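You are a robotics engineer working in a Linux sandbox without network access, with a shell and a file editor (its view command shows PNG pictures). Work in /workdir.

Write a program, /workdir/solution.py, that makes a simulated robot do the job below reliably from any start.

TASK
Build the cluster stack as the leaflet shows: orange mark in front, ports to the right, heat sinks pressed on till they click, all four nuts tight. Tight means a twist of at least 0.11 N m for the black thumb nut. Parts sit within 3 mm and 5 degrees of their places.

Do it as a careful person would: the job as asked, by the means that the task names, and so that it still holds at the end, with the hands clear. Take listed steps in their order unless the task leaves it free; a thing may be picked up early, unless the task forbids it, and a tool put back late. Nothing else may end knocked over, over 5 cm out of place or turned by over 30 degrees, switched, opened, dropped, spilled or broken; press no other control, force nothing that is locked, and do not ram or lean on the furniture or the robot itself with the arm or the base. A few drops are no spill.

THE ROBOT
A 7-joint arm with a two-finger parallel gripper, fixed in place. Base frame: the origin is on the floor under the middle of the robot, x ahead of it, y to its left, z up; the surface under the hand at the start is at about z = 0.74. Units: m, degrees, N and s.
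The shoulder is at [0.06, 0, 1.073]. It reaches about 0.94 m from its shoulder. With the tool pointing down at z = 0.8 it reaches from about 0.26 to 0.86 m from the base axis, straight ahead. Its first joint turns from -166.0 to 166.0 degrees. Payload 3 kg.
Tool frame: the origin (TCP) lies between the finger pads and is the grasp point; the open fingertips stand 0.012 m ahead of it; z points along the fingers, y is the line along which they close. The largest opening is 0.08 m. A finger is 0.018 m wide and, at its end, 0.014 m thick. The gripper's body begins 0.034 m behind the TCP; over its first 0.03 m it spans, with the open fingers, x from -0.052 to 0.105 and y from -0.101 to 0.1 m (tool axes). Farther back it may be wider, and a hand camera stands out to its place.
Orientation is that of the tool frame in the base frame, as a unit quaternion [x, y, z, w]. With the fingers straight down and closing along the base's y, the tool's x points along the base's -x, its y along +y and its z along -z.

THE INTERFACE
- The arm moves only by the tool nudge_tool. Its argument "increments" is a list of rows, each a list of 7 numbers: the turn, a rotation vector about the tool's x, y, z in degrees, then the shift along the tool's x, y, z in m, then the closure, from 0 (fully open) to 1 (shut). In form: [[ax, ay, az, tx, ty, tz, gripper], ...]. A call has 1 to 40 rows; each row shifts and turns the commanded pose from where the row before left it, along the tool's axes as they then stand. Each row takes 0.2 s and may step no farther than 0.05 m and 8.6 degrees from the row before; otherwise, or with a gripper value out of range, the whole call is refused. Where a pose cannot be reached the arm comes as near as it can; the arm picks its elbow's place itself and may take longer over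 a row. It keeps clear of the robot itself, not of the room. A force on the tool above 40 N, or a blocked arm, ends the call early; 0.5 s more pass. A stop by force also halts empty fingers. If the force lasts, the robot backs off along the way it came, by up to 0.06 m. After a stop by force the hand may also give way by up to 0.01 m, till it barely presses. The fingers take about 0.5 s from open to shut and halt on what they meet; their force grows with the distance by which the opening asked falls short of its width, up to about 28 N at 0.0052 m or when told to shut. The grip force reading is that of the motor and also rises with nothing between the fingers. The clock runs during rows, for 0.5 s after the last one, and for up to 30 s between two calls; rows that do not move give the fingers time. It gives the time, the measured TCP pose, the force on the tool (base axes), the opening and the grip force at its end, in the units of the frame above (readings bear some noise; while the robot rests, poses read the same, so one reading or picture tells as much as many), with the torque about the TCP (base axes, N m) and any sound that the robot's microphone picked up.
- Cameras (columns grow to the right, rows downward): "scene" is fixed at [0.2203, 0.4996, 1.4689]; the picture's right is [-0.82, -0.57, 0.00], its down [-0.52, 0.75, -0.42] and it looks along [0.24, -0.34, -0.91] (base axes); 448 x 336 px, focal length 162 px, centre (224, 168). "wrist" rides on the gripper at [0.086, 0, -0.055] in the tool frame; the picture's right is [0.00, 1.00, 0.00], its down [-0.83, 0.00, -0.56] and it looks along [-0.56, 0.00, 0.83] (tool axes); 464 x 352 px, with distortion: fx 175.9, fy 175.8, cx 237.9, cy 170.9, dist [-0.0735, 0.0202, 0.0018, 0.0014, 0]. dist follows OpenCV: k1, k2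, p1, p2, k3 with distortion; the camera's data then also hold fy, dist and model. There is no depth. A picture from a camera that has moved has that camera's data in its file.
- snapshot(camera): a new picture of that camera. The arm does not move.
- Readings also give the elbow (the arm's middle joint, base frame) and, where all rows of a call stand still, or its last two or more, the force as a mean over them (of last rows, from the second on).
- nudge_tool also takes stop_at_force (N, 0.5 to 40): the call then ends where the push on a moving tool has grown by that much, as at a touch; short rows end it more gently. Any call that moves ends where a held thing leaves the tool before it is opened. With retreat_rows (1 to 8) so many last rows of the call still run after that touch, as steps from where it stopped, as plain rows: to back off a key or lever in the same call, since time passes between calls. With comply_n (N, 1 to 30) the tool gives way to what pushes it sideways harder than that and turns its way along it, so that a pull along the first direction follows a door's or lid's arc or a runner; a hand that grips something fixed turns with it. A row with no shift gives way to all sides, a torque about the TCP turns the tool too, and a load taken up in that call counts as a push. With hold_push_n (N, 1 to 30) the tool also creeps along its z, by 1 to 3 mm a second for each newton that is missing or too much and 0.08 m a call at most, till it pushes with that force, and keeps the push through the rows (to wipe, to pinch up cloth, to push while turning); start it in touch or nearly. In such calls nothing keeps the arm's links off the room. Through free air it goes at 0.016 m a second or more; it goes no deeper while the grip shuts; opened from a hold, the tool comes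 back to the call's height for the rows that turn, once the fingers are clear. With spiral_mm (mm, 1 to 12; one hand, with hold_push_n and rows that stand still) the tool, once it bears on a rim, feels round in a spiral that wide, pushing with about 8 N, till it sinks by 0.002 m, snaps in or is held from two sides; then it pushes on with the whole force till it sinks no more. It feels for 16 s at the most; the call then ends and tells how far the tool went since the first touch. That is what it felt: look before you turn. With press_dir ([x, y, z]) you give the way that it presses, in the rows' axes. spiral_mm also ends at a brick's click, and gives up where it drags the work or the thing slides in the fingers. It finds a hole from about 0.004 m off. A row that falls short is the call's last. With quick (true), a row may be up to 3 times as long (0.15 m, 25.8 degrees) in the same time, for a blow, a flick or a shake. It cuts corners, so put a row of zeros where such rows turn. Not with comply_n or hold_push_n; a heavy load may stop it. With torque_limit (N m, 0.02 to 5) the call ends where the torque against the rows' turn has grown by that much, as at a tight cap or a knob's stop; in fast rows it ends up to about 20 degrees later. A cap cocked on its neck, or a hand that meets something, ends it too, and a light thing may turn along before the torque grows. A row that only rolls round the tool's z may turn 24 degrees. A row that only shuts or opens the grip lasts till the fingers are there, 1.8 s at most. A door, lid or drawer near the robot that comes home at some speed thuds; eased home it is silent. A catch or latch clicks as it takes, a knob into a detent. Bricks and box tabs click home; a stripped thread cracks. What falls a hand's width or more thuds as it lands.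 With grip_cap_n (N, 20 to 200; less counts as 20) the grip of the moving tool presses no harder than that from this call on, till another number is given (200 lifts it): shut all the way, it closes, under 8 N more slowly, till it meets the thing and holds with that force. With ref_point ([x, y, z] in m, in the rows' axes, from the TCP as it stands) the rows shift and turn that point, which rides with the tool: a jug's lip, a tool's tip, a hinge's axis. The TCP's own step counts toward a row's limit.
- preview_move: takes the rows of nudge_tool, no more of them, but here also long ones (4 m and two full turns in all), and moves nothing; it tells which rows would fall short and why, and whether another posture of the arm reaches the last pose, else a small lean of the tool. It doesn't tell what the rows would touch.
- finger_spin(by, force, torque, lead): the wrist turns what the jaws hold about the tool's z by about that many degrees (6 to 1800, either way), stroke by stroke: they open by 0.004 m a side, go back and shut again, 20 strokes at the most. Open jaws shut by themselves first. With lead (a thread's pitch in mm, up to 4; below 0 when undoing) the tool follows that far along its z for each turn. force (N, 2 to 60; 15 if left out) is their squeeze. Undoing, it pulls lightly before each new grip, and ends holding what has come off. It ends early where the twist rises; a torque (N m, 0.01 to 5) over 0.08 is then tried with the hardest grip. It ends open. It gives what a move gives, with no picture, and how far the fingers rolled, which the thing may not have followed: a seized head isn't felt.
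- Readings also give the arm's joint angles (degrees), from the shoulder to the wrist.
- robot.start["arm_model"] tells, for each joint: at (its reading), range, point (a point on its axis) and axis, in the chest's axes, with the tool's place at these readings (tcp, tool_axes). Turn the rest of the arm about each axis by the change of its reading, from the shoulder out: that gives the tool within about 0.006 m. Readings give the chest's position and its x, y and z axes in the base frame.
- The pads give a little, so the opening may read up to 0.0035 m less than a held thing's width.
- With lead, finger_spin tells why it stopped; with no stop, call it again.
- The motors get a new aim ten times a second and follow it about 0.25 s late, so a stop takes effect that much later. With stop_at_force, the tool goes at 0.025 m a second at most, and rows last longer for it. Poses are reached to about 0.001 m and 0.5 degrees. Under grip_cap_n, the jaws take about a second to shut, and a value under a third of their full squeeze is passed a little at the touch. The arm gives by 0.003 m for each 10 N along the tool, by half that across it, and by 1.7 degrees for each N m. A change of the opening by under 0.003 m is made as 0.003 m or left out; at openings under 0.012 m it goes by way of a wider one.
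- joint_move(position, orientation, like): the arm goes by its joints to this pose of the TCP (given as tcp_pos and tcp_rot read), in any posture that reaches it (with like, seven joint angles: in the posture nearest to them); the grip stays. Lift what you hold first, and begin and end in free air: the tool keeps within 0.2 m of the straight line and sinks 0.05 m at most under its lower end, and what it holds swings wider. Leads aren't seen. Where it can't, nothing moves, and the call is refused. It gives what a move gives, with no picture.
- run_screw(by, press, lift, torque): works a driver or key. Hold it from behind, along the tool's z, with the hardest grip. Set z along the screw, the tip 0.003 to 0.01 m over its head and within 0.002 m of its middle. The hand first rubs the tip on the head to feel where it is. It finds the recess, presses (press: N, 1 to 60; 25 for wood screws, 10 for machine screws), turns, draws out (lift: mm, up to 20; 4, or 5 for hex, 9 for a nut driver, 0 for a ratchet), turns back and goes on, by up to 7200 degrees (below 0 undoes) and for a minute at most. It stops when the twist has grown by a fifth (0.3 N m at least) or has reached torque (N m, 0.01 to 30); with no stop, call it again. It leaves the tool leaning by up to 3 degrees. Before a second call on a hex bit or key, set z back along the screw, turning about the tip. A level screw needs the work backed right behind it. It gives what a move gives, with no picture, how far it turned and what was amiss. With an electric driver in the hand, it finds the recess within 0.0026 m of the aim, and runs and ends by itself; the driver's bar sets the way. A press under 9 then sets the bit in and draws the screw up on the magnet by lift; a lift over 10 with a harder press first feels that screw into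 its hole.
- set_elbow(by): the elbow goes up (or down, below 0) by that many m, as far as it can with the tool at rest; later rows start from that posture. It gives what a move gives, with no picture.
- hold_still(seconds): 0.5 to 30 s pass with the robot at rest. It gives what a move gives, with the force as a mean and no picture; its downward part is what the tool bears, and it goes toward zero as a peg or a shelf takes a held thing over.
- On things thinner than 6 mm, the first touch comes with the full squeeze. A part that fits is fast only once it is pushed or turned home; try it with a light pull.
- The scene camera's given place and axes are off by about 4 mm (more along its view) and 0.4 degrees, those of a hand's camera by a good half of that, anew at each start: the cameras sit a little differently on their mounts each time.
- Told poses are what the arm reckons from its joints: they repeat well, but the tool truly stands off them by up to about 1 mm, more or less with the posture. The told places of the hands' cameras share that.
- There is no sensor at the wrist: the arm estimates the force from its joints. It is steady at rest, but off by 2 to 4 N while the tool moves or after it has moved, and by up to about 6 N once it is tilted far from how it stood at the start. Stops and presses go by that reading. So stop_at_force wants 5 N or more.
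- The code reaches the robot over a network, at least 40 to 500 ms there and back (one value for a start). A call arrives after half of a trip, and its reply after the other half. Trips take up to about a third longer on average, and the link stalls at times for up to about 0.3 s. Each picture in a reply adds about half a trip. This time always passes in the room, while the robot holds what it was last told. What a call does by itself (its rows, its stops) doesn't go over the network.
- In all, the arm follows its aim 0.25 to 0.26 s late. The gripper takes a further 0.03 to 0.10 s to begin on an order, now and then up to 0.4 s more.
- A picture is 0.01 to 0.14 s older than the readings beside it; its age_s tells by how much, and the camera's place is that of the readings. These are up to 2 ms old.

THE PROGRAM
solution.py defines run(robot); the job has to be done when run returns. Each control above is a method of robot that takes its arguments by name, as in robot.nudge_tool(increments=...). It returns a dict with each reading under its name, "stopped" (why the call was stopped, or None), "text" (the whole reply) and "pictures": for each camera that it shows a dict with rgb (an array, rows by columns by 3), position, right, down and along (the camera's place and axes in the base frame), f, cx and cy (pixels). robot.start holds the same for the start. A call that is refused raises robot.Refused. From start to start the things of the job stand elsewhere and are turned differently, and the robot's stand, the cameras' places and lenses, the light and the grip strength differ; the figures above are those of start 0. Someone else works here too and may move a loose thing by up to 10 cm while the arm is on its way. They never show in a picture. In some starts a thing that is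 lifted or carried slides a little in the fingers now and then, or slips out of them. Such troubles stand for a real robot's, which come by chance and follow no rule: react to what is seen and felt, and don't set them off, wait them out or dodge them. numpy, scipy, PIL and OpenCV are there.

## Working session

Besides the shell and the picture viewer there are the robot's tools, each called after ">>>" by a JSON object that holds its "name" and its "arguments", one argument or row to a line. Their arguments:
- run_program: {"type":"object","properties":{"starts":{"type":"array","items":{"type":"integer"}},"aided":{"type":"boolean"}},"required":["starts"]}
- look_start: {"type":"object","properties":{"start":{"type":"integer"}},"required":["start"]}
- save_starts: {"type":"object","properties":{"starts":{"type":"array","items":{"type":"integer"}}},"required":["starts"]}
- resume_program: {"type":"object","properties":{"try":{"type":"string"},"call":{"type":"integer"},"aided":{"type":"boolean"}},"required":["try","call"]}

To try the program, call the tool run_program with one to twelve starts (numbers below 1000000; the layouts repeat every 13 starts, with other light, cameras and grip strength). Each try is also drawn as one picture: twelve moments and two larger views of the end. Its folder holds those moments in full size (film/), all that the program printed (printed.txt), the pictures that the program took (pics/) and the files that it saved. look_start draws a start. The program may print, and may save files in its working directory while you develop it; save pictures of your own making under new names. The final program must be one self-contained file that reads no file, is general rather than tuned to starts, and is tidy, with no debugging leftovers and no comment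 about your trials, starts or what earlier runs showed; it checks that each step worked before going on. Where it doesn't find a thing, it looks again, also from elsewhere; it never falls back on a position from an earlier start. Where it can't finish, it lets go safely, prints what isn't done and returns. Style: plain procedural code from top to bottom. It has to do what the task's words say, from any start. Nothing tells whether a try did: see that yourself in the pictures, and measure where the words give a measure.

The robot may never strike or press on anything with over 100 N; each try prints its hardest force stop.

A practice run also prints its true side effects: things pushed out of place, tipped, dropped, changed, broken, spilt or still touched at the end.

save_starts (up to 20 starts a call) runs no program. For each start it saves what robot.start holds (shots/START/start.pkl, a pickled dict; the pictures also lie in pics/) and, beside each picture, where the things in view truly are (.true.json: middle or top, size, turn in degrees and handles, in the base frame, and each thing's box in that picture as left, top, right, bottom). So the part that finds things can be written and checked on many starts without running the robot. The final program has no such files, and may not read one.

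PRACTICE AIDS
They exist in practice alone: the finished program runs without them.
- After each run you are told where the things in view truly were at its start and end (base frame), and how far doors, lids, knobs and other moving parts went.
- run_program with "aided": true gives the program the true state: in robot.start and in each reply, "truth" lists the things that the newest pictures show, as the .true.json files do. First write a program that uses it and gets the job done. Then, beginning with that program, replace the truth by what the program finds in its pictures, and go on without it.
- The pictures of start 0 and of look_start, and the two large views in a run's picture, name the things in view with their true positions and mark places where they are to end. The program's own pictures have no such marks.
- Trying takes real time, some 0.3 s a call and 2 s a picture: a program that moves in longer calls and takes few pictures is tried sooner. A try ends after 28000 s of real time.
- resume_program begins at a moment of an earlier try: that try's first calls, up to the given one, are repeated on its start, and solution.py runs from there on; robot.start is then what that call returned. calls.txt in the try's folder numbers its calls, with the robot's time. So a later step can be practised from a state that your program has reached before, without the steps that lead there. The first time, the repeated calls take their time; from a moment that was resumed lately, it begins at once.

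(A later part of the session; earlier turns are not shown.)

View /workdir/v/a.png

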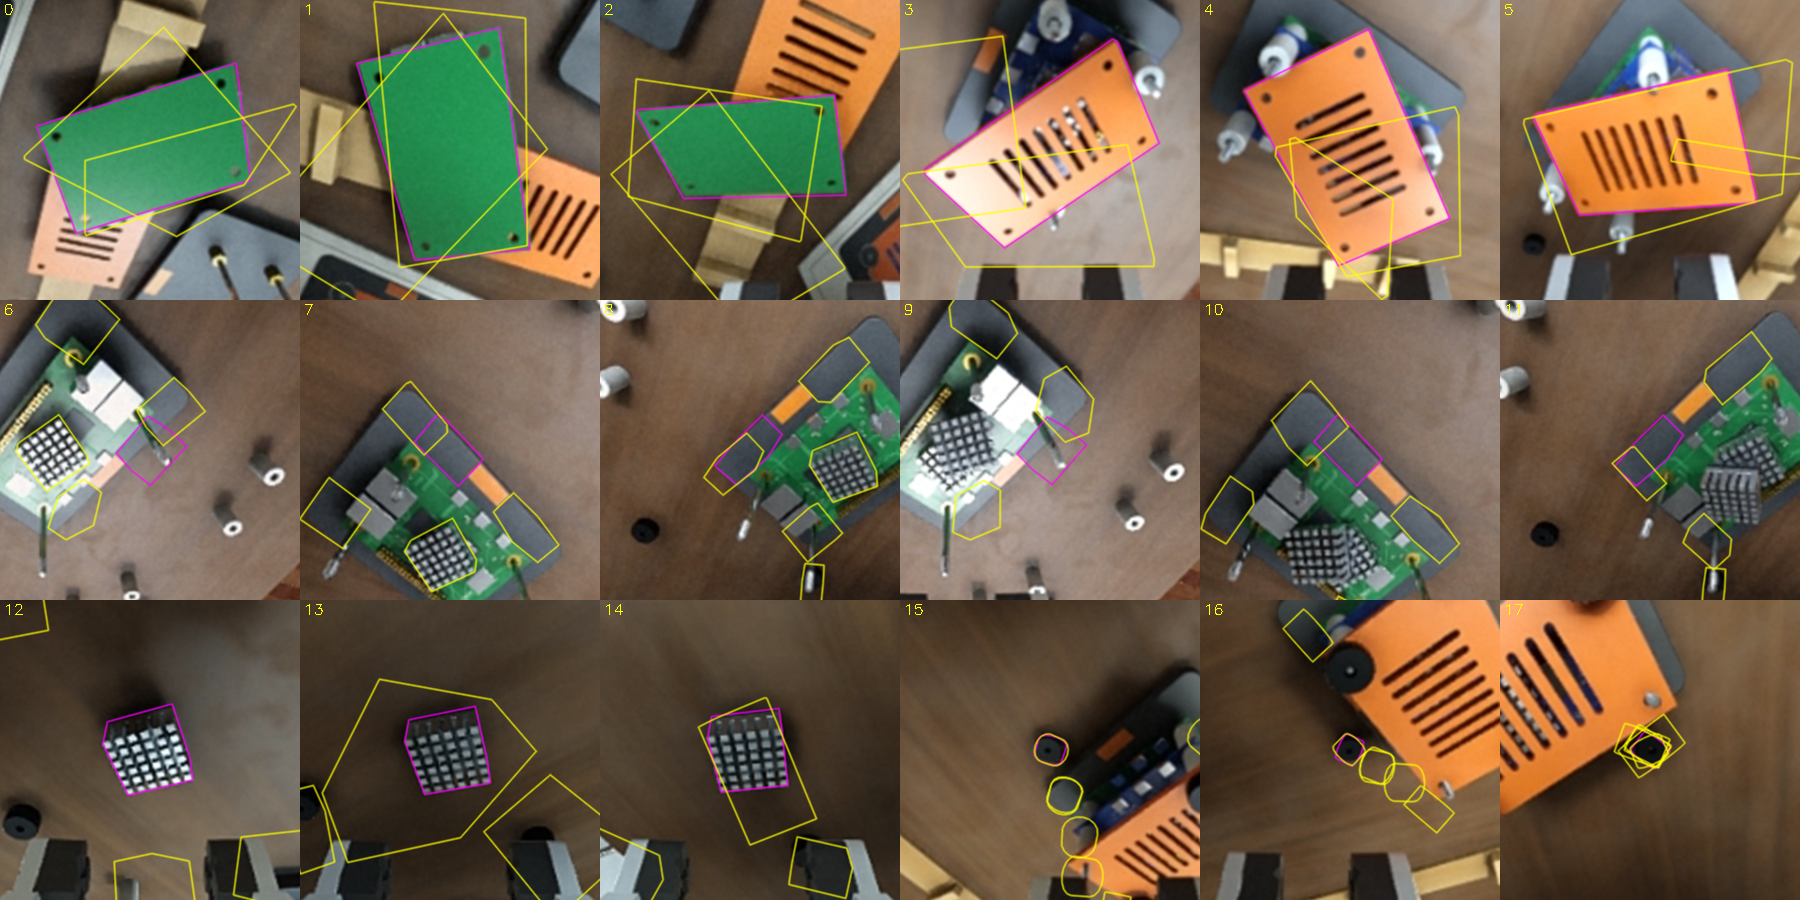

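```bash
cd /workdir; ls; wc -l src/*.py; df -h /workdir | tail -1; nproc
```

```text
__pycache__
ba.py
ba2.pkl
body.py
body10.py
body14.py
build.sh
dev.py
devrun.py
explib.py
far.py
joint.py
lg.sh
lib10.py
lib15.py
maps.py
mkmaps.py
mont.py
moved.py
o.py
o1.txt
o2.py
o2.txt
pics
plantest.py
q.py
runs
shots
solution.py
src
src_v1
start0
stray.py
t1.py
t2.py
v
vis0.py
  279 src/a_core.py
  129 src/b_models.py
  111 src/c_motion.py
  123 src/d_room.py
  196 src/e_find.py
  109 src/e_stray.py
  115 src/f_plan.py
  164 src/g_map.py
  357 src/h_job.py
 1583 total
/dev/vda        252G  4.2G   78G   6% /
2
```

```bash
cd /workdir; cat src/a_core.py src/b_models.py
```

```text
import itertools

import cv2
import numpy as np
from scipy.spatial import cKDTree
from scipy.spatial.transform import Rotation

# Lengths are in mm and angles in degrees. A pose is a 4 x 4 matrix in the robot's base frame.

UP = np.array([0.0, 0.0, 1.0])
S = {}  # what the robot knows: its own state, the camera's calibration and the map of things


class Mishap(Exception):
    """A step did not work out."""


def need(condition, complaint):
    if not condition:
        raise Mishap(complaint)


# ---------------------------------------------------------------- geometry

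def pose(at=(0, 0, 0), yaw=0.0, turn=None):
    T = np.eye(4)
    T[:3, :3] = Rotation.from_rotvec((0, 0, yaw) if turn is None else turn, degrees=True).as_matrix()
    T[:3, 3] = at
    return T


def inv(T):
    out = np.eye(4)
    out[:3, :3] = T[:3, :3].T
    out[:3, 3] = -T[:3, :3].T @ T[:3, 3]
    return out


def carry(T, points):
    return np.asarray(points, float) @ T[:3, :3].T + T[:3, 3]


def shifted(T, by):
    return pose(by) @ T


def turn_of(T):
    return Rotation.from_matrix(T[:3, :3]).as_rotvec(degrees=True)


def yaw_of(T):
    return np.degrees(np.arctan2(T[1, 0], T[0, 0]))


def tilt_of(T):
    return np.degrees(np.arccos(min(1.0, abs(T[2, 2]))))


def wrap(angle, period=360.0):
    return (angle + period / 2) % period - period / 2


def norm(v):
    return np.linalg.norm(v, axis=-1)


def unit(v):
    return v / np.maximum(norm(v), 1e-9)[..., None]


def grid(*axes):
    return np.stack(np.meshgrid(*axes, indexing="ij"), -1).reshape(-1, len(axes)).astype(float)


def nudged(T, step):
    """T shifted by step[:3] and turned about its own origin by step[3:], along the base axes."""
    out = pose(turn=step[3:]) @ T
    out[:3, 3] = T[:3, 3] + step[:3]
    return out


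# ---------------------------------------------------------------- pictures

def make_view(picture, tool, opening):
    axes = np.column_stack([picture["right"], picture["down"], picture["along"]])
    told = pose(1000 * np.asarray(picture["position"]), turn=Rotation.from_matrix(axes).as_rotvec(degrees=True))
    return {"rgb": np.float32(picture["rgb"]), "told": told, "tool": tool, "opening": opening, "held": [],
            "focal": np.array([picture["f"], picture.get("fy", picture["f"])]),
            "centre": np.array([picture["cx"], picture["cy"]]) - 0.5,
            "dist": np.asarray(picture.get("dist", np.zeros(5)), float)}


def eye(view):
    return view["told"] @ S["lens_shift"]


def project(view, points, camera=None):
    q = carry(inv(eye(view) if camera is None else camera), points)
    depth = np.maximum(q[..., 2], 1e-3)
    x, y = np.clip(q[..., 0] / depth, -3, 3), np.clip(q[..., 1] / depth, -3, 3)
    k1, k2, p1, p2, k3 = view["dist"]
    r = x * x + y * y
    radial = 1 + r * (k1 + r * (k2 + r * k3))
    u = x * radial + 2 * p1 * x * y + p2 * (r + 2 * x * x)
    v = y * radial + 2 * p2 * x * y + p1 * (r + 2 * y * y)
    return np.stack([u, v], -1) * view["focal"] + view["centre"]


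def rays(view, pixels):
    flat = (np.asarray(pixels, float).reshape(-1, 1, 2) - view["centre"]) / view["focal"]
    flat = cv2.undistortPoints(flat, np.eye(3), view["dist"]).reshape(-1, 2)
    return unit(np.column_stack([flat, np.ones(len(flat))]) @ eye(view)[:3, :3].T)


def on_level(view, pixels, z):
    ray, origin = rays(view, pixels), eye(view)[:3, 3]
    return origin + ray * ((z - origin[2]) / np.minimum(ray[:, 2], -1e-3))[:, None]


def sample(image, pixels, how=cv2.INTER_LINEAR):
    flat = np.float32(pixels).reshape(-1, 2)
    padded = np.concatenate([flat, np.zeros((1024 - len(flat) % 1024, 2), np.float32)]).reshape(-1, 1024, 2)
    values = cv2.remap(image, padded, None, how, borderMode=cv2.BORDER_REPLICATE)
    return values.reshape(-1, *image.shape[2:])[:len(flat)].reshape(pixels.shape[:-1] + image.shape[2:])


def in_picture(view, pixels, margin=3):
    rows, columns = view["rgb"].shape[:2]
    return np.all((pixels > margin) & (pixels < [columns - 1 - margin, rows - 1 - margin]), axis=-1)


def hidden(origin, points, blockers):
    """Which points lie behind a box, seen from origin. Blockers are (pose, boxes as low and high corners)."""
    out = np.zeros(len(points), bool)
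    for T, boxes in blockers:
        start = carry(inv(T), points)[:, None]
        way = carry(inv(T), origin) - start
        way[np.abs(way) < 1e-9] = 1e-9
        a, b = (boxes[:, 0] + 0.1 - start) / way, (boxes[:, 1] - 0.1 - start) / way
        enter, leave = np.minimum(a, b).max(-1), np.maximum(a, b).min(-1)
        out |= ((enter < leave) & (leave > 0) & (enter < 1)).any(-1)
    return out


def box(x0, x1, y0, y1, z0, z1):
    return [[min(x0, x1), min(y0, y1), z0], [max(x0, x1), max(y0, y1), z1]]


def finger_boxes(opening, spare=0.0):
    steps = [(0, 14, 9, -8, 12), (4, 20, 10, -18, -8), (8, 27, 11, -36, -18)]
    return np.array([box(-half - spare, half + spare, side * (opening / 2 + inner - spare),
                         side * (opening / 2 + outer + spare), z0, z1 + spare)
                     for inner, outer, half, z0, z1 in steps for side in (-1, 1)], float)


def in_the_way(view):
    """The hand and what it holds, as blockers."""
    hand = np.concatenate([finger_boxes(view["opening"], 1.5), [box(-40, 26, -105, 105, -45, -32)]])
    return [(view["tool"], hand), *view["held"]]


def in_sight(view, points, blockers=()):
    blockers = [*blockers, *in_the_way(view)]
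    return in_picture(view, project(view, points)) & ~hidden(eye(view)[:3, 3], points, blockers)


# ---------------------------------------------------------------- edge fitting

def edge(points, outward, colour=(0, 0, 0), wall=0.0, weight=1.0):
    """Rows of: point, outward direction, direction along the edge, colour inside less outside, wall, weight."""
    points, outward = np.asarray(points, float), np.asarray(outward, float)
    rest = np.tile([*unit(np.array(colour, float)), wall, weight], (len(points), 1))
    return np.hstack([points, np.broadcast_to(outward, points.shape),
                      np.broadcast_to(np.cross(UP, outward), points.shape), rest])


def ring(x, y, z, radius, count, **kind):
    angle = np.linspace(0, 2 * np.pi, count, endpoint=False)
    outward = np.column_stack([np.cos(angle), np.sin(angle), 0 * angle])
    return edge([x, y, z] + radius * outward, outward, **kind)


def rim(x, y, z, length, width, corner=1.5, pitch=3.0, **kind):
    parts = []
    for outward, reach, span in (((1, 0, 0), length, width), ((-1, 0, 0), length, width),
                                 ((0, 1, 0), width, length), ((0, -1, 0), width, length)):
        count = max(1, round((span - 2 * corner) / pitch))
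        along = ((np.arange(count) + 0.5) / count - 0.5) * (span - 2 * corner)
        middle = np.array([x, y, z]) + np.array(outward) * reach / 2
        parts.append(edge(middle + along[:, None] * np.cross(UP, outward), outward, **kind))
    return np.vstack(parts)


def flanks(posts, origin):
    """The outlines of upright cylinders (x, y, radius, low, high, colour) as seen from origin."""
    parts = []
    for x, y, radius, low, high, colour in posts:
        toward = np.array([origin[0] - x, origin[1] - y, 0.0])
        share = radius / max(norm(toward), 1e-6)
        if share > 0.3:
            continue
        for side in (-1, 1):
            outward = share * unit(toward) + side * np.sqrt(1 - share ** 2) * np.cross(UP, unit(toward))
            heights = np.linspace(low, high, max(2, round((high - low) / 2.5)))
            part = edge([x, y, 0] + radius * outward + heights[:, None] * UP, outward, colour)
            part[:, 6:9] = UP
            parts.append(part)
    return parts


def probes(view, model, T, blockers):
    """The model's edge points that this view shows well, and their normals in the picture."""
    origin = carry(inv(T), eye(view)[:3, 3])
    rows = np.vstack([model["edges"]] + flanks(model["posts"], origin))
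    at, outward, along, wall = rows[:, :3], rows[:, 3:6], rows[:, 6:9], rows[:, 12]
    pixel = project(view, carry(T, at))
    tangent = unit(project(view, carry(T, at + 0.2 * along)) - pixel)
    normal = np.column_stack([tangent[:, 1], -tangent[:, 0]])
    normal *= np.sign(np.sum(normal * (project(view, carry(T, at + 0.2 * outward)) - pixel), 1))[:, None]
    foot = np.sum(normal * (project(view, carry(T, at - wall[:, None] * UP)) - pixel), 1)
    keep = (foot < 0.5) | (foot > 3.5)
    blockers = [*blockers, (T, model["boxes"])]
    for aside in (-0.7, 0.7):
        keep &= in_sight(view, carry(T, at + aside * outward + 0.2 * UP), blockers)
    return rows[keep], pixel[keep], normal[keep]


def find_edges(view, rows, pixel, normal, reach):
    """For each probe: how far along its normal the edge lies (px), and how clear it is (0 to 1)."""
    steps = np.arange(-reach - 1.5, reach + 1.6, 0.5)
    line = sample(view["rgb"], pixel[:, None] + steps[None, :, None] * normal[:, None], cv2.INTER_CUBIC)
    drop = (line[:, :-4] + line[:, 1:-3] - line[:, 3:-1] - line[:, 4:]) / 3
    colour = rows[:, None, 9:12]
    strength = np.where(norm(colour) > 0, np.sum(drop * colour, -1), norm(drop))
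    strength /= line.mean((1, 2))[:, None] + 40
    left, middle, right = strength[:, :-2], strength[:, 1:-1], strength[:, 2:]
    peaks = np.where((middle >= left) & (middle > right), np.sqrt(np.maximum(middle, 0)), 0)
    best = np.argmax(peaks * np.exp(-(steps[3:-3] / reach) ** 2), 1)
    left, middle, right, peak = (a[np.arange(len(best)), best] for a in (left, middle, right, peaks))
    fine = np.clip(0.25 * (left - right) / np.minimum(left - 2 * middle + right, -1e-9), -0.25, 0.25)
    return steps[3:-3][best] + fine, np.clip((peak ** 2 - 0.012) / 0.04, 0, 1)


def fit_edges(views, model, T, free, blockers=(), reaches=(4, 3, 2, 1.5), lens=False):
    """Moves T (and with lens the camera on its mount) till the model's edges lie on those in the views.

    free lists how far each of x, y, z and the three turns may be off; 0 holds it. Returns the pose and
    the share of its visible edges that the pictures confirm."""
    spread = np.array([*free, *([5, 5, 5, 0.3, 0.3, 0.3] if lens else [0] * 6)], float)
    active = np.flatnonzero(spread)
    first_pose, first_lens, x, support = T, S["lens_shift"], np.zeros(12), 0.0
    for reach in reaches:
        found = []
        for view in views:
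            rows, pixel, normal = probes(view, model, T, blockers)
            if len(rows):
                offset, clear = find_edges(view, rows, pixel, normal, reach)
                found.append((view, rows[:, :3], pixel + offset[:, None] * normal, normal, clear, rows[:, 13]))
        if not found:
            return T, 0.0

        def misses(x):
            moved, shift = nudged(first_pose, x[:6]), first_lens @ pose(x[6:9], turn=x[9:])
            return np.concatenate([np.sum(normal * (project(view, carry(moved, at), view["told"] @ shift) - seen), 1)
                                   for view, at, seen, normal, _, _ in found])

        clear, weight = (np.concatenate([entry[k] for entry in found]) for k in (4, 5))
        miss = misses(x)
        slope = np.column_stack([(misses(x + 0.01 * np.eye(12)[k]) - miss) / 0.01 for k in active])
        step, prior = np.zeros(len(active)), 1 / spread[active] ** 2
        for scale in np.geomspace(reach, max(0.35, reach / 5), 6):
            trust = clear * weight / (1 + ((miss + slope @ step) / scale) ** 2)
            step = -np.linalg.solve(slope.T @ (slope * trust[:, None]) + np.diag(prior),
                                    slope.T @ (trust * miss) + prior * x[active])
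        x[active] += step
        T, S["lens_shift"] = nudged(first_pose, x[:6]), first_lens @ pose(x[6:9], turn=x[9:])
        confirmed = (clear > 0.3) & (np.abs(miss + slope @ step) < 0.8)
        support = np.sum(weight * confirmed) / max(weight.sum(), 12)
    return T, support


# ---------------------------------------------------------------- the parts
# Every part has its origin in the middle of its underside.

RODS = np.array([(39, 22), (-39, 22), (-39, -22), (39, -22)], float)
ROD_TIP, STANDOFF, PCB, SPACER, COVER, NUT, SINK = 82.0, 22.0, 1.6, 22.0, 4.0, 11.0, 15.0
CHIP = np.array([-8.0, -2.0, PCB + 2.2])
DARK, LIGHT = (-1, -1, -1), (1, 1, 1)
PLAIN, BLACK, WHITE, ORANGE, GREEN, BLUE, PALE, WOOD = range(8)


def skin(boxes, pitch=4.0):
    """Points on the faces of boxes."""
    parts = []
    for low, high in np.array(boxes, float):
        points = grid(*(np.linspace(a, b, int(np.ceil((b - a) / pitch)) + 1) for a, b in zip(low, high)))
        parts.append(points[np.any((points == low) | (points == high), axis=1)])
    return np.vstack(parts)


def drum(x, y, radius, low, high):
    heights = np.linspace(low, high, int((high - low) / 4) + 2)
    return np.vstack([[x, y, high], *(ring(x, y, z, radius, max(4, round(2 * radius)))[:, :3] for z in heights)])


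def column(x, y, half, low, high):
    return box(x - half, x + half, y - half, y + half, low, high)


def paint(points, colour, weight):
    """Rows of: point, colour, weight. With a weight below 0 the points must not have that colour."""
    return np.column_stack([points[:, :3], np.tile([colour, weight / len(points)], (len(points), 1))])


def patch(x0, x1, y0, y1, z, colour, weight, pitch=6.0):
    xs, ys = (np.linspace(a, b, round((b - a) / pitch) + 1) for a, b in ((x0, x1), (y0, y1)))
    return paint(grid(xs, ys, [z]), colour, weight)


def part(stencil, boxes, edges=(), posts=(), hull=None):
    """Colours to look for, boxes that hide what lies behind, edges and round posts to fit, points to keep off."""
    return {"stencil": np.vstack(stencil), "boxes": np.array(boxes, float), "posts": list(posts),
            "edges": np.vstack([np.zeros((0, 14)), *edges]), "hull": skin(boxes) if hull is None else hull}


def base_model():
    plate = rim(0, 0, 12, 120, 82, corner=14, pitch=7)
    stencil = [paint(plate, PLAIN, 0.55), patch(-9, 9, -42, -38, 12, ORANGE, 0.45, 4), paint(plate, WOOD, -0.25),
               paint(rim(0, 0, 8, 144, 106, pitch=8), PLAIN, -0.55), paint(rim(0, -43, 12, 36, 18), ORANGE, -0.2)]
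    edges = [rim(0, 0, 11.4, 128.6, 90.7, corner=11, wall=11, weight=0.6),
             rim(0, -40.15, 12.15, 24.3, 9.3, pitch=2, colour=(1, 0.3, -0.6)),
             *(ring(x, y, STANDOFF, 4.25, 12, colour=(1, 1, -0.3)) for x, y in RODS)]
    boxes = [box(-64, 64, -45, 45, 0, 11), *(column(x, y, 1.2, STANDOFF, 81) for x, y in RODS),
             *(column(x, y, 2.5, 11, STANDOFF) for x, y in RODS)]
    hull = np.vstack([skin([box(-65, 65, -46, 46, 0, 12)], 6), *(drum(x, y, 2, STANDOFF, ROD_TIP) for x, y in RODS),
                      *(drum(x, y, 4.5, 12, STANDOFF) for x, y in RODS)])
    return part(stencil, boxes, edges, [(x, y, 2.0, 72, 79, LIGHT) for x, y in RODS], hull)


def board_model(colour, gold):
    stencil = [patch(6, 21, -18, 17, PCB, colour, 0.3), patch(-30, 4, 12, 17, PCB, colour, 0.15),
               patch(-30, 4, -20, -16, PCB, colour, 0.15), patch(-44, -32, 10, 15, PCB, colour, 0.1),
               patch(-44, -32, -15, -10, PCB, colour, 0.1), patch(26, 32, 19, 27, PCB, colour, 0.1, 4),
               patch(19, 32, -27, -19, PCB, colour, 0.1, 4),
               paint(rim(0, 0, 0, 99, 65, pitch=6), colour, -0.45), patch(30, 45, -12, 12, PCB + 15, colour, -0.25),
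               patch(-15, -1, -9, 5, CHIP[2], colour, -0.2), patch(-25, 20, 24, 24, PCB + 8.5, colour, -0.1)]
    edges = [rim(0, 0, PCB - 0.4, 92.4, 58.4, pitch=4, wall=0.6, weight=0.4),
             *(ring(x, y, PCB, 4.3, 14, colour=gold) for x, y in RODS),
             rim(-8, -2, CHIP[2], 20.8, 21, weight=0.5), rim(-34.1, 0, PCB + 1.5, 12, 14, weight=0.5),
             rim(37.5, 7.8, PCB + 15, 21, 14.3, colour=LIGHT, weight=0.4),
             rim(37.5, -7.7, PCB + 13.2, 21, 14.6, colour=LIGHT, weight=0.4)]
    boxes = [box(-46, 46, -29, 29, 0, PCB - 0.5), box(27, 48, 0.5, 15, 0, PCB + 15),
             box(27, 48, -15, -0.5, 0, PCB + 13.2), box(-28, 23, 21.5, 26.5, 0, PCB + 8.5),
             box(-28, 15, -29, -22.5, 0, PCB + 3)]
    return part(stencil, boxes, edges)


def cover_model():
    stencil = [paint(rim(0, 0, COVER, 86, 52, pitch=6), ORANGE, 1), paint(rim(0, 0, 2, 101, 67, pitch=6), ORANGE, -1)]
    edges = [rim(0, 0, COVER, 92, 58, wall=COVER, weight=0.6),
             *(ring(x, y, COVER, 2.3, 12, colour=DARK) for x, y in RODS)]
    return part(stencil, [box(-46, 46, -29, 29, 0, COVER)], edges)


def sink_model():
    stencil = [patch(-11, 11, -11, 11, SINK, PLAIN, 1, 3.7), paint(rim(0, 0, 11, 36, 36), PLAIN, -1)]
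    edges = [rim(x, y, SINK, 2.95, 2.95, corner=0, colour=LIGHT) for x, y in 4.86 * (grid(range(6), range(6)) - 2.5)]
    return part(stencil, [column(0, 0, 13.5, 0, SINK)], edges)


def spacer_model():
    stencil = [paint(ring(0, 0, SPACER, 4.2, 12), WHITE, 1), paint(ring(0, 0, SPACER, 10, 16), WHITE, -1)]
    edges = [ring(0, 0, SPACER, 6, 24), ring(0, 0, SPACER, 2.5, 12, colour=DARK), ring(0, 0, 0, 6, 16, weight=0.4)]
    return part(stencil, [column(0, 0, 4.2, 0, SPACER)], edges, [(0, 0, 6, 3, SPACER - 2, (0, 0, 0))],
                drum(0, 0, 6, 0, SPACER))


def nut_model():
    stencil = [paint(ring(0, 0, NUT, 6, 12), BLACK, 1), paint(ring(0, 0, NUT, 13.5, 16), BLACK, -1)]
    edges = [ring(0, 0, NUT, 9, 32, wall=NUT), ring(0, 0, NUT, 2, 10, colour=DARK)]
    return part(stencil, [column(0, 0, 5.8, 0, NUT)], edges, [(0, 0, 9, 2, NUT - 2, DARK)], drum(0, 0, 9, 0, NUT))


def rest_model():
    stencil = [paint(rim(0, 0, 5, 350, 26, pitch=10), PALE, 1), paint(rim(0, 0, 3, 374, 50, pitch=10), PALE, -1)]
    return part(stencil, [box(-180, 180, -18, 18, 0, 5)], hull=skin([box(-182, 182, -18, 18, 0, 16)]))


def tray_model():
    inside, outside = rim(0, 0, 15, 190, 190, pitch=14), rim(0, 0, 15, 240, 240, pitch=14)
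    stencil = [paint(inside, WHITE, 0.5), paint(inside, PLAIN, 0.5), paint(outside, PLAIN, -1)]
    return part(stencil, [column(0, 0, 108, 0, 8)], hull=skin([column(0, 0, 108, 0, 24)], 8))


def leaflet_model():
    """It stands on its x axis and leans back toward its y."""
    lean = pose(turn=(55, 0, 0))
    along = np.linspace(-200, 200, 31)
    stencil = [paint(carry(lean, grid(along, [8, 20], [0])), WHITE, 0.6), paint(grid(along, [-10], [0]), WHITE, -0.7),
               paint(carry(lean, grid(along, [110, 220], [0])), PLAIN, 0.4),
               paint(carry(lean, grid([-224, 224], [0, 12, 24], [0])), WHITE, -0.3)]
    face = carry(lean, grid(np.arange(-240, 241, 10), np.arange(0, 330, 10), [4]))
    return part(stencil, [box(-210, 210, 40, 190, 0, 50), box(-210, 210, 100, 190, 0, 130)], hull=face)


MODELS = {"base": base_model(), "green": board_model(GREEN, (1, 0, -0.4)), "blue": board_model(BLUE, (1, 0.5, -1)),
          "cover": cover_model(), "sink": sink_model(), "spacer": spacer_model(), "nut": nut_model(),
          "rest": rest_model(), "tray": tray_model(), "leaflet": leaflet_model()}
```

```bash
cd /workdir; cat src/c_motion.py src/d_room.py
```

```text
# ---------------------------------------------------------------- moving the arm

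SHOULDER = np.array([60.0, 0.0, 1073.0])
FINGERS_DOWN = pose(turn=(0, 180, 0))


def tool_pose(at, yaw, lean=(0, 0, 0)):
    """Fingers down with the camera looking toward yaw, then leant by a rotation vector."""
    return pose(at, turn=lean) @ pose(yaw=yaw) @ FINGERS_DOWN


def bearing(at):
    return np.degrees(np.arctan2(at[1] - SHOULDER[1], at[0] - SHOULDER[0]))


def tool_angles(T):
    """The yaw, counted within the turn that the wrist allows at this place, and the lean."""
    axis = np.cross(-UP, T[:3, 2])
    lean = unit(axis) * np.degrees(np.arctan2(norm(axis), -T[2, 2]))
    middle = bearing(T[:3, 3]) + 45
    return middle + wrap(yaw_of(pose(turn=-lean) @ T @ FINGERS_DOWN) - middle), lean


def note(reply):
    S["reply"] = reply
    S["tool"] = pose(1000 * np.array(reply["tcp_pos"]),
                     turn=Rotation.from_quat(reply["tcp_rot"]).as_rotvec(degrees=True))
    S["opening"] = 1000 * reply["width"]
    S["heard"] += str(reply.get("heard", ""))
    return reply


def follow(path, opening=None, rest=0, **options):
    """Runs through a list of tool poses. Returns whether the arm got to the last one."""
    if opening is not None:
        S["closure"] = float(np.clip(1 - opening / 80, 0, 1))
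    path = list(path) + [path[-1]] * rest
    for first in range(0, len(path), 40):
        rows = []
        for T in path[first:first + 40]:
            step = inv(S["aim"]) @ T
            rows.append([*map(float, turn_of(step)), *map(float, step[:3, 3] / 1000), S["closure"]])
            S["aim"] = T
        reply = note(S["robot"].nudge_tool(increments=rows, **options))
        halted = reply["stopped"] or "out of reach" in reply["text"]
        if halted:
            S["aim"] = S["tool"]
        if S["held"] and S["opening"] < S["held"]["width"] - 5:
            S["lost"], S["held"] = S["tool"][:3, 3], None
            raise Mishap("it slipped out of the fingers")
        if halted:
            return False
    return True


def line(start, goal, step=40.0, turn=8.0):
    (yaw0, lean0), (yaw1, lean1) = tool_angles(start), tool_angles(goal)
    way = goal[:3, 3] - start[:3, 3]
    count = int(np.ceil(max(1e-6, norm(way) / step, (abs(yaw1 - yaw0) + norm(lean1 - lean0)) / turn)))
    return [tool_pose(start[:3, 3] + t * way, yaw0 + t * (yaw1 - yaw0), lean0 + t * (lean1 - lean0))
            for t in np.arange(1, count + 1) / count]


def move(*goals, step=40.0, **options):
    path = [S["aim"]]
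    for goal in goals:
        path += line(path[-1], goal, step)
    return follow(path[1:], **options)


def look():
    """A picture from the hand. Its camera's place is also the finest reading of the tool's pose."""
    view = make_view(S["robot"].snapshot(camera="wrist")["pictures"]["wrist"], S["tool"], S["opening"])
    S["mounts"].append(inv(S["tool"]) @ view["told"])
    mounts = np.array(S["mounts"])
    mount = pose(mounts[:, :3, 3].mean(0), turn=Rotation.from_matrix(mounts[:, :3, :3]).mean().as_rotvec(degrees=True))
    S["mount"], view["tool"] = mount, view["told"] @ inv(mount)
    S["tool"], S["view"] = view["tool"], view
    view["held"] = held_blockers(view["tool"])
    return view


def held_blockers(tool):
    held = S["held"]
    return [(tool @ held["grip"], MODELS[held["kind"]]["boxes"] + [[-3.5], [3.5]])] if held else []


def settle(goal, within, tries=7):
    """Corrects the aim till the tool is at the goal. The arm skips tiny steps, so each goes by way of a rise."""
    for attempt in range(tries):
        view = look()
        miss = np.array([*(goal[:3, 3] - S["tool"][:3, 3]), *turn_of(goal @ inv(S["tool"]))])
        if (norm(miss[:2]) < within and abs(miss[2]) < 0.9 and norm(miss[3:]) < 0.5) or attempt == tries - 1:
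            return view
        need(norm(miss[:3]) < 15 and norm(miss[3:]) < 6, "the arm does not get where it is sent")
        aim = nudged(S["aim"], miss * (0.7 if attempt else 1))
        need(follow([shifted(aim, 2.5 * UP), aim]), "the arm was stopped")


def push(way, step, force=7):
    """Moves straight on till something resists. Returns how much of the way is left."""
    start = S["tool"][:3, 3]
    if move(shifted(S["aim"], way), step=step, stop_at_force=force):
        return 0.0
    return max(0.0, norm(way) - (S["tool"][:3, 3] - start) @ unit(way))


def set_fingers(opening):
    follow([S["aim"]], opening=opening)


# ---------------------------------------------------------------- keeping clear and in reach

BODY = np.array([box(-18, 18, -104, 104, -300, -33), box(-33, 33, -104, 104, -300, -57),
                 box(-54, 0, -21, 21, -300, -44), box(0, 106, -28, 28, -300, -57),
                 box(68, 106, -24, 24, -300, -36), box(-60, 60, -60, 60, -300, -110)], float)
CORNERS = grid((0, 1), (0, 1), (0, 1))


def hand_boxes(opening):
    fingers = finger_boxes(opening)
    fingers[:, 0, 2] = -36
    return np.concatenate([fingers, BODY])


def gap_to(boxes, points):
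    """The least distance between points and boxes; below 0 where a point is inside."""
    beyond = np.maximum(boxes[:, 0] - points[:, None], points[:, None] - boxes[:, 1])
    deepest = np.min(np.maximum(np.maximum(beyond[..., 0], beyond[..., 1]), beyond[..., 2]), initial=99.0)
    return deepest if deepest < 0 else np.sqrt(np.min(np.maximum(beyond, 0) ** 2 @ np.ones(3), initial=1e4))


def clearance(tool, opening, points):
    """The least gap between the hand and points, as far as it is under 15."""
    x, y, z = (local := carry(inv(tool), points)).T
    fingers = (np.abs(x) < 26) & (np.abs(y) < opening / 2 + 42) & (z < 27)
    body = (np.abs(x - 23) < 98) & (np.abs(y) < 119) & (z < -18)
    return min(gap_to(hand_boxes(opening)[:6], local[fingers]), gap_to(BODY, local[body]), 15)


def corners_of(boxes):
    return boxes[:, :1] + CORNERS * (boxes[:, 1:] - boxes[:, :1])


def over_table(tool, opening):
    """How far the hand's lowest corner is above the table."""
    return carry(tool, corners_of(hand_boxes(opening)))[..., 2].min() - S["table"]


def reach_left(tool, turn=138):
    """How much farther the wrist could go from the shoulder; -99 where the last joint runs out of turn."""
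    if abs(tool_angles(tool)[0] - bearing(tool[:3, 3]) - 45) > turn:
        return -99.0
    way = tool[:3, 3] - 207 * tool[:3, 2] - SHOULDER
    along = way @ tool[:3, 2]
    return 717 - np.hypot(along, norm(way - along * tool[:3, 2]) - 88)


def stack_things():
    base = S["base"]
    return [base, *({"kind": kind, "pose": base["pose"] @ seat} for kind, seat in S["stack"])] if base else []


def everything(but=None):
    return [thing for thing in S["loose"] + stack_things() if thing is not but]


def hull_of(things):
    return np.vstack([np.zeros((0, 3)), *(carry(thing["pose"], MODELS[thing["kind"]]["hull"]) for thing in things)])


def room(tool, points):
    """The least gap round the hand and what it holds."""
    gap = min(clearance(tool, S["opening"], points), over_table(tool, S["opening"]))
    for T, boxes in held_blockers(tool):
        near = points[norm(points - T[:3, 3]) < 90]
        gap = min(gap, gap_to(boxes, carry(inv(T), near)), carry(T, corners_of(boxes))[..., 2].min() - S["table"])
    return gap


def outward(at):
    return unit(np.array([at[0] - SHOULDER[0], at[1] - SHOULDER[1], 0.0]))


def go(goal):
    """Rises as far as it must, crosses over and comes straight down to the goal."""
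    points, start = hull_of(everything()), S["aim"]
    for back, height in itertools.product((0, 80, 200), np.arange(max(start[2, 3], goal[2, 3]), 1110, 15)):
        first, last = (shifted(T, (height - T[2, 3]) * UP) for T in (start, goal))
        inner = [shifted(T, -back * outward(T[:3, 3])) for T in (first, last)] if back else []
        corners = [first, *inner, last]
        across = (T for a, b in zip(corners, corners[1:]) for T in [a, *line(a, b, 12, 4)])
        if all(room(T, points) > 10 and reach_left(T, 170) > -1 for T in across):
            break
    else:
        raise Mishap("there is no clear way")
    path = [start]
    for corner in [*corners, goal]:
        if not np.allclose(corner, path[-1], atol=1e-3):
            path += [*line(path[-1], corner, 25 if S["held"] else 40), corner]
    need(len(path) == 1 or follow(path[1:-1]), "the arm was stopped on its way")


def viewpoint(target, radius, turn, height):
    """A clear pose, about height above the target and turned by turn, from which the camera sees round it."""
    things, out = everything(), outward(target)
    points, sights = hull_of(things), ring(*target, radius, 12)[:, :3]
    blockers = blockers_of([thing for thing in things if 50 < norm(thing["pose"][:2, 3] - target[:2]) < 200])
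    choices = sorted(grid((0, 20, 40, 65, 100), (0, 30, 60, 100, 150), (0, 14, 28), (0, 35)), key=lambda c: c.sum())
    for share in (0.8, 0.4):
        for rise, back, lean, beyond in choices:
            T = tool_pose(target + (height + rise) * UP - back * out, bearing(target) + turn, lean * np.cross(out, UP))
            T = T @ pose((-beyond, 0, 0))
            view = dict(S["view"], tool=T, told=T @ S["mount"], held=held_blockers(T), opening=S["opening"])
            if reach_left(T) > 6 and in_sight(view, sights, blockers).mean() > share and room(T, points) > 14:
                return T
    return None


def look_round(target, radius, height, turns=(-65, 20, 105)):
    """Pictures of a place from several sides, beginning on the side that the hand is nearest to."""
    now = tool_angles(S["aim"])[0] - bearing(S["aim"][:3, 3])
    views = []
    for turn in turns if abs(turns[0] - now) < abs(turns[-1] - now) else turns[::-1]:
        T = viewpoint(target, radius, turn, height)
        if T is not None:
            go(T)
            if abs(S["reply"]["joint angles"][2]) > 25:
                note(S["robot"].set_elbow(by=0.3))
            views.append(look())
    need(views, "there is no place to look from")
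    return views
```

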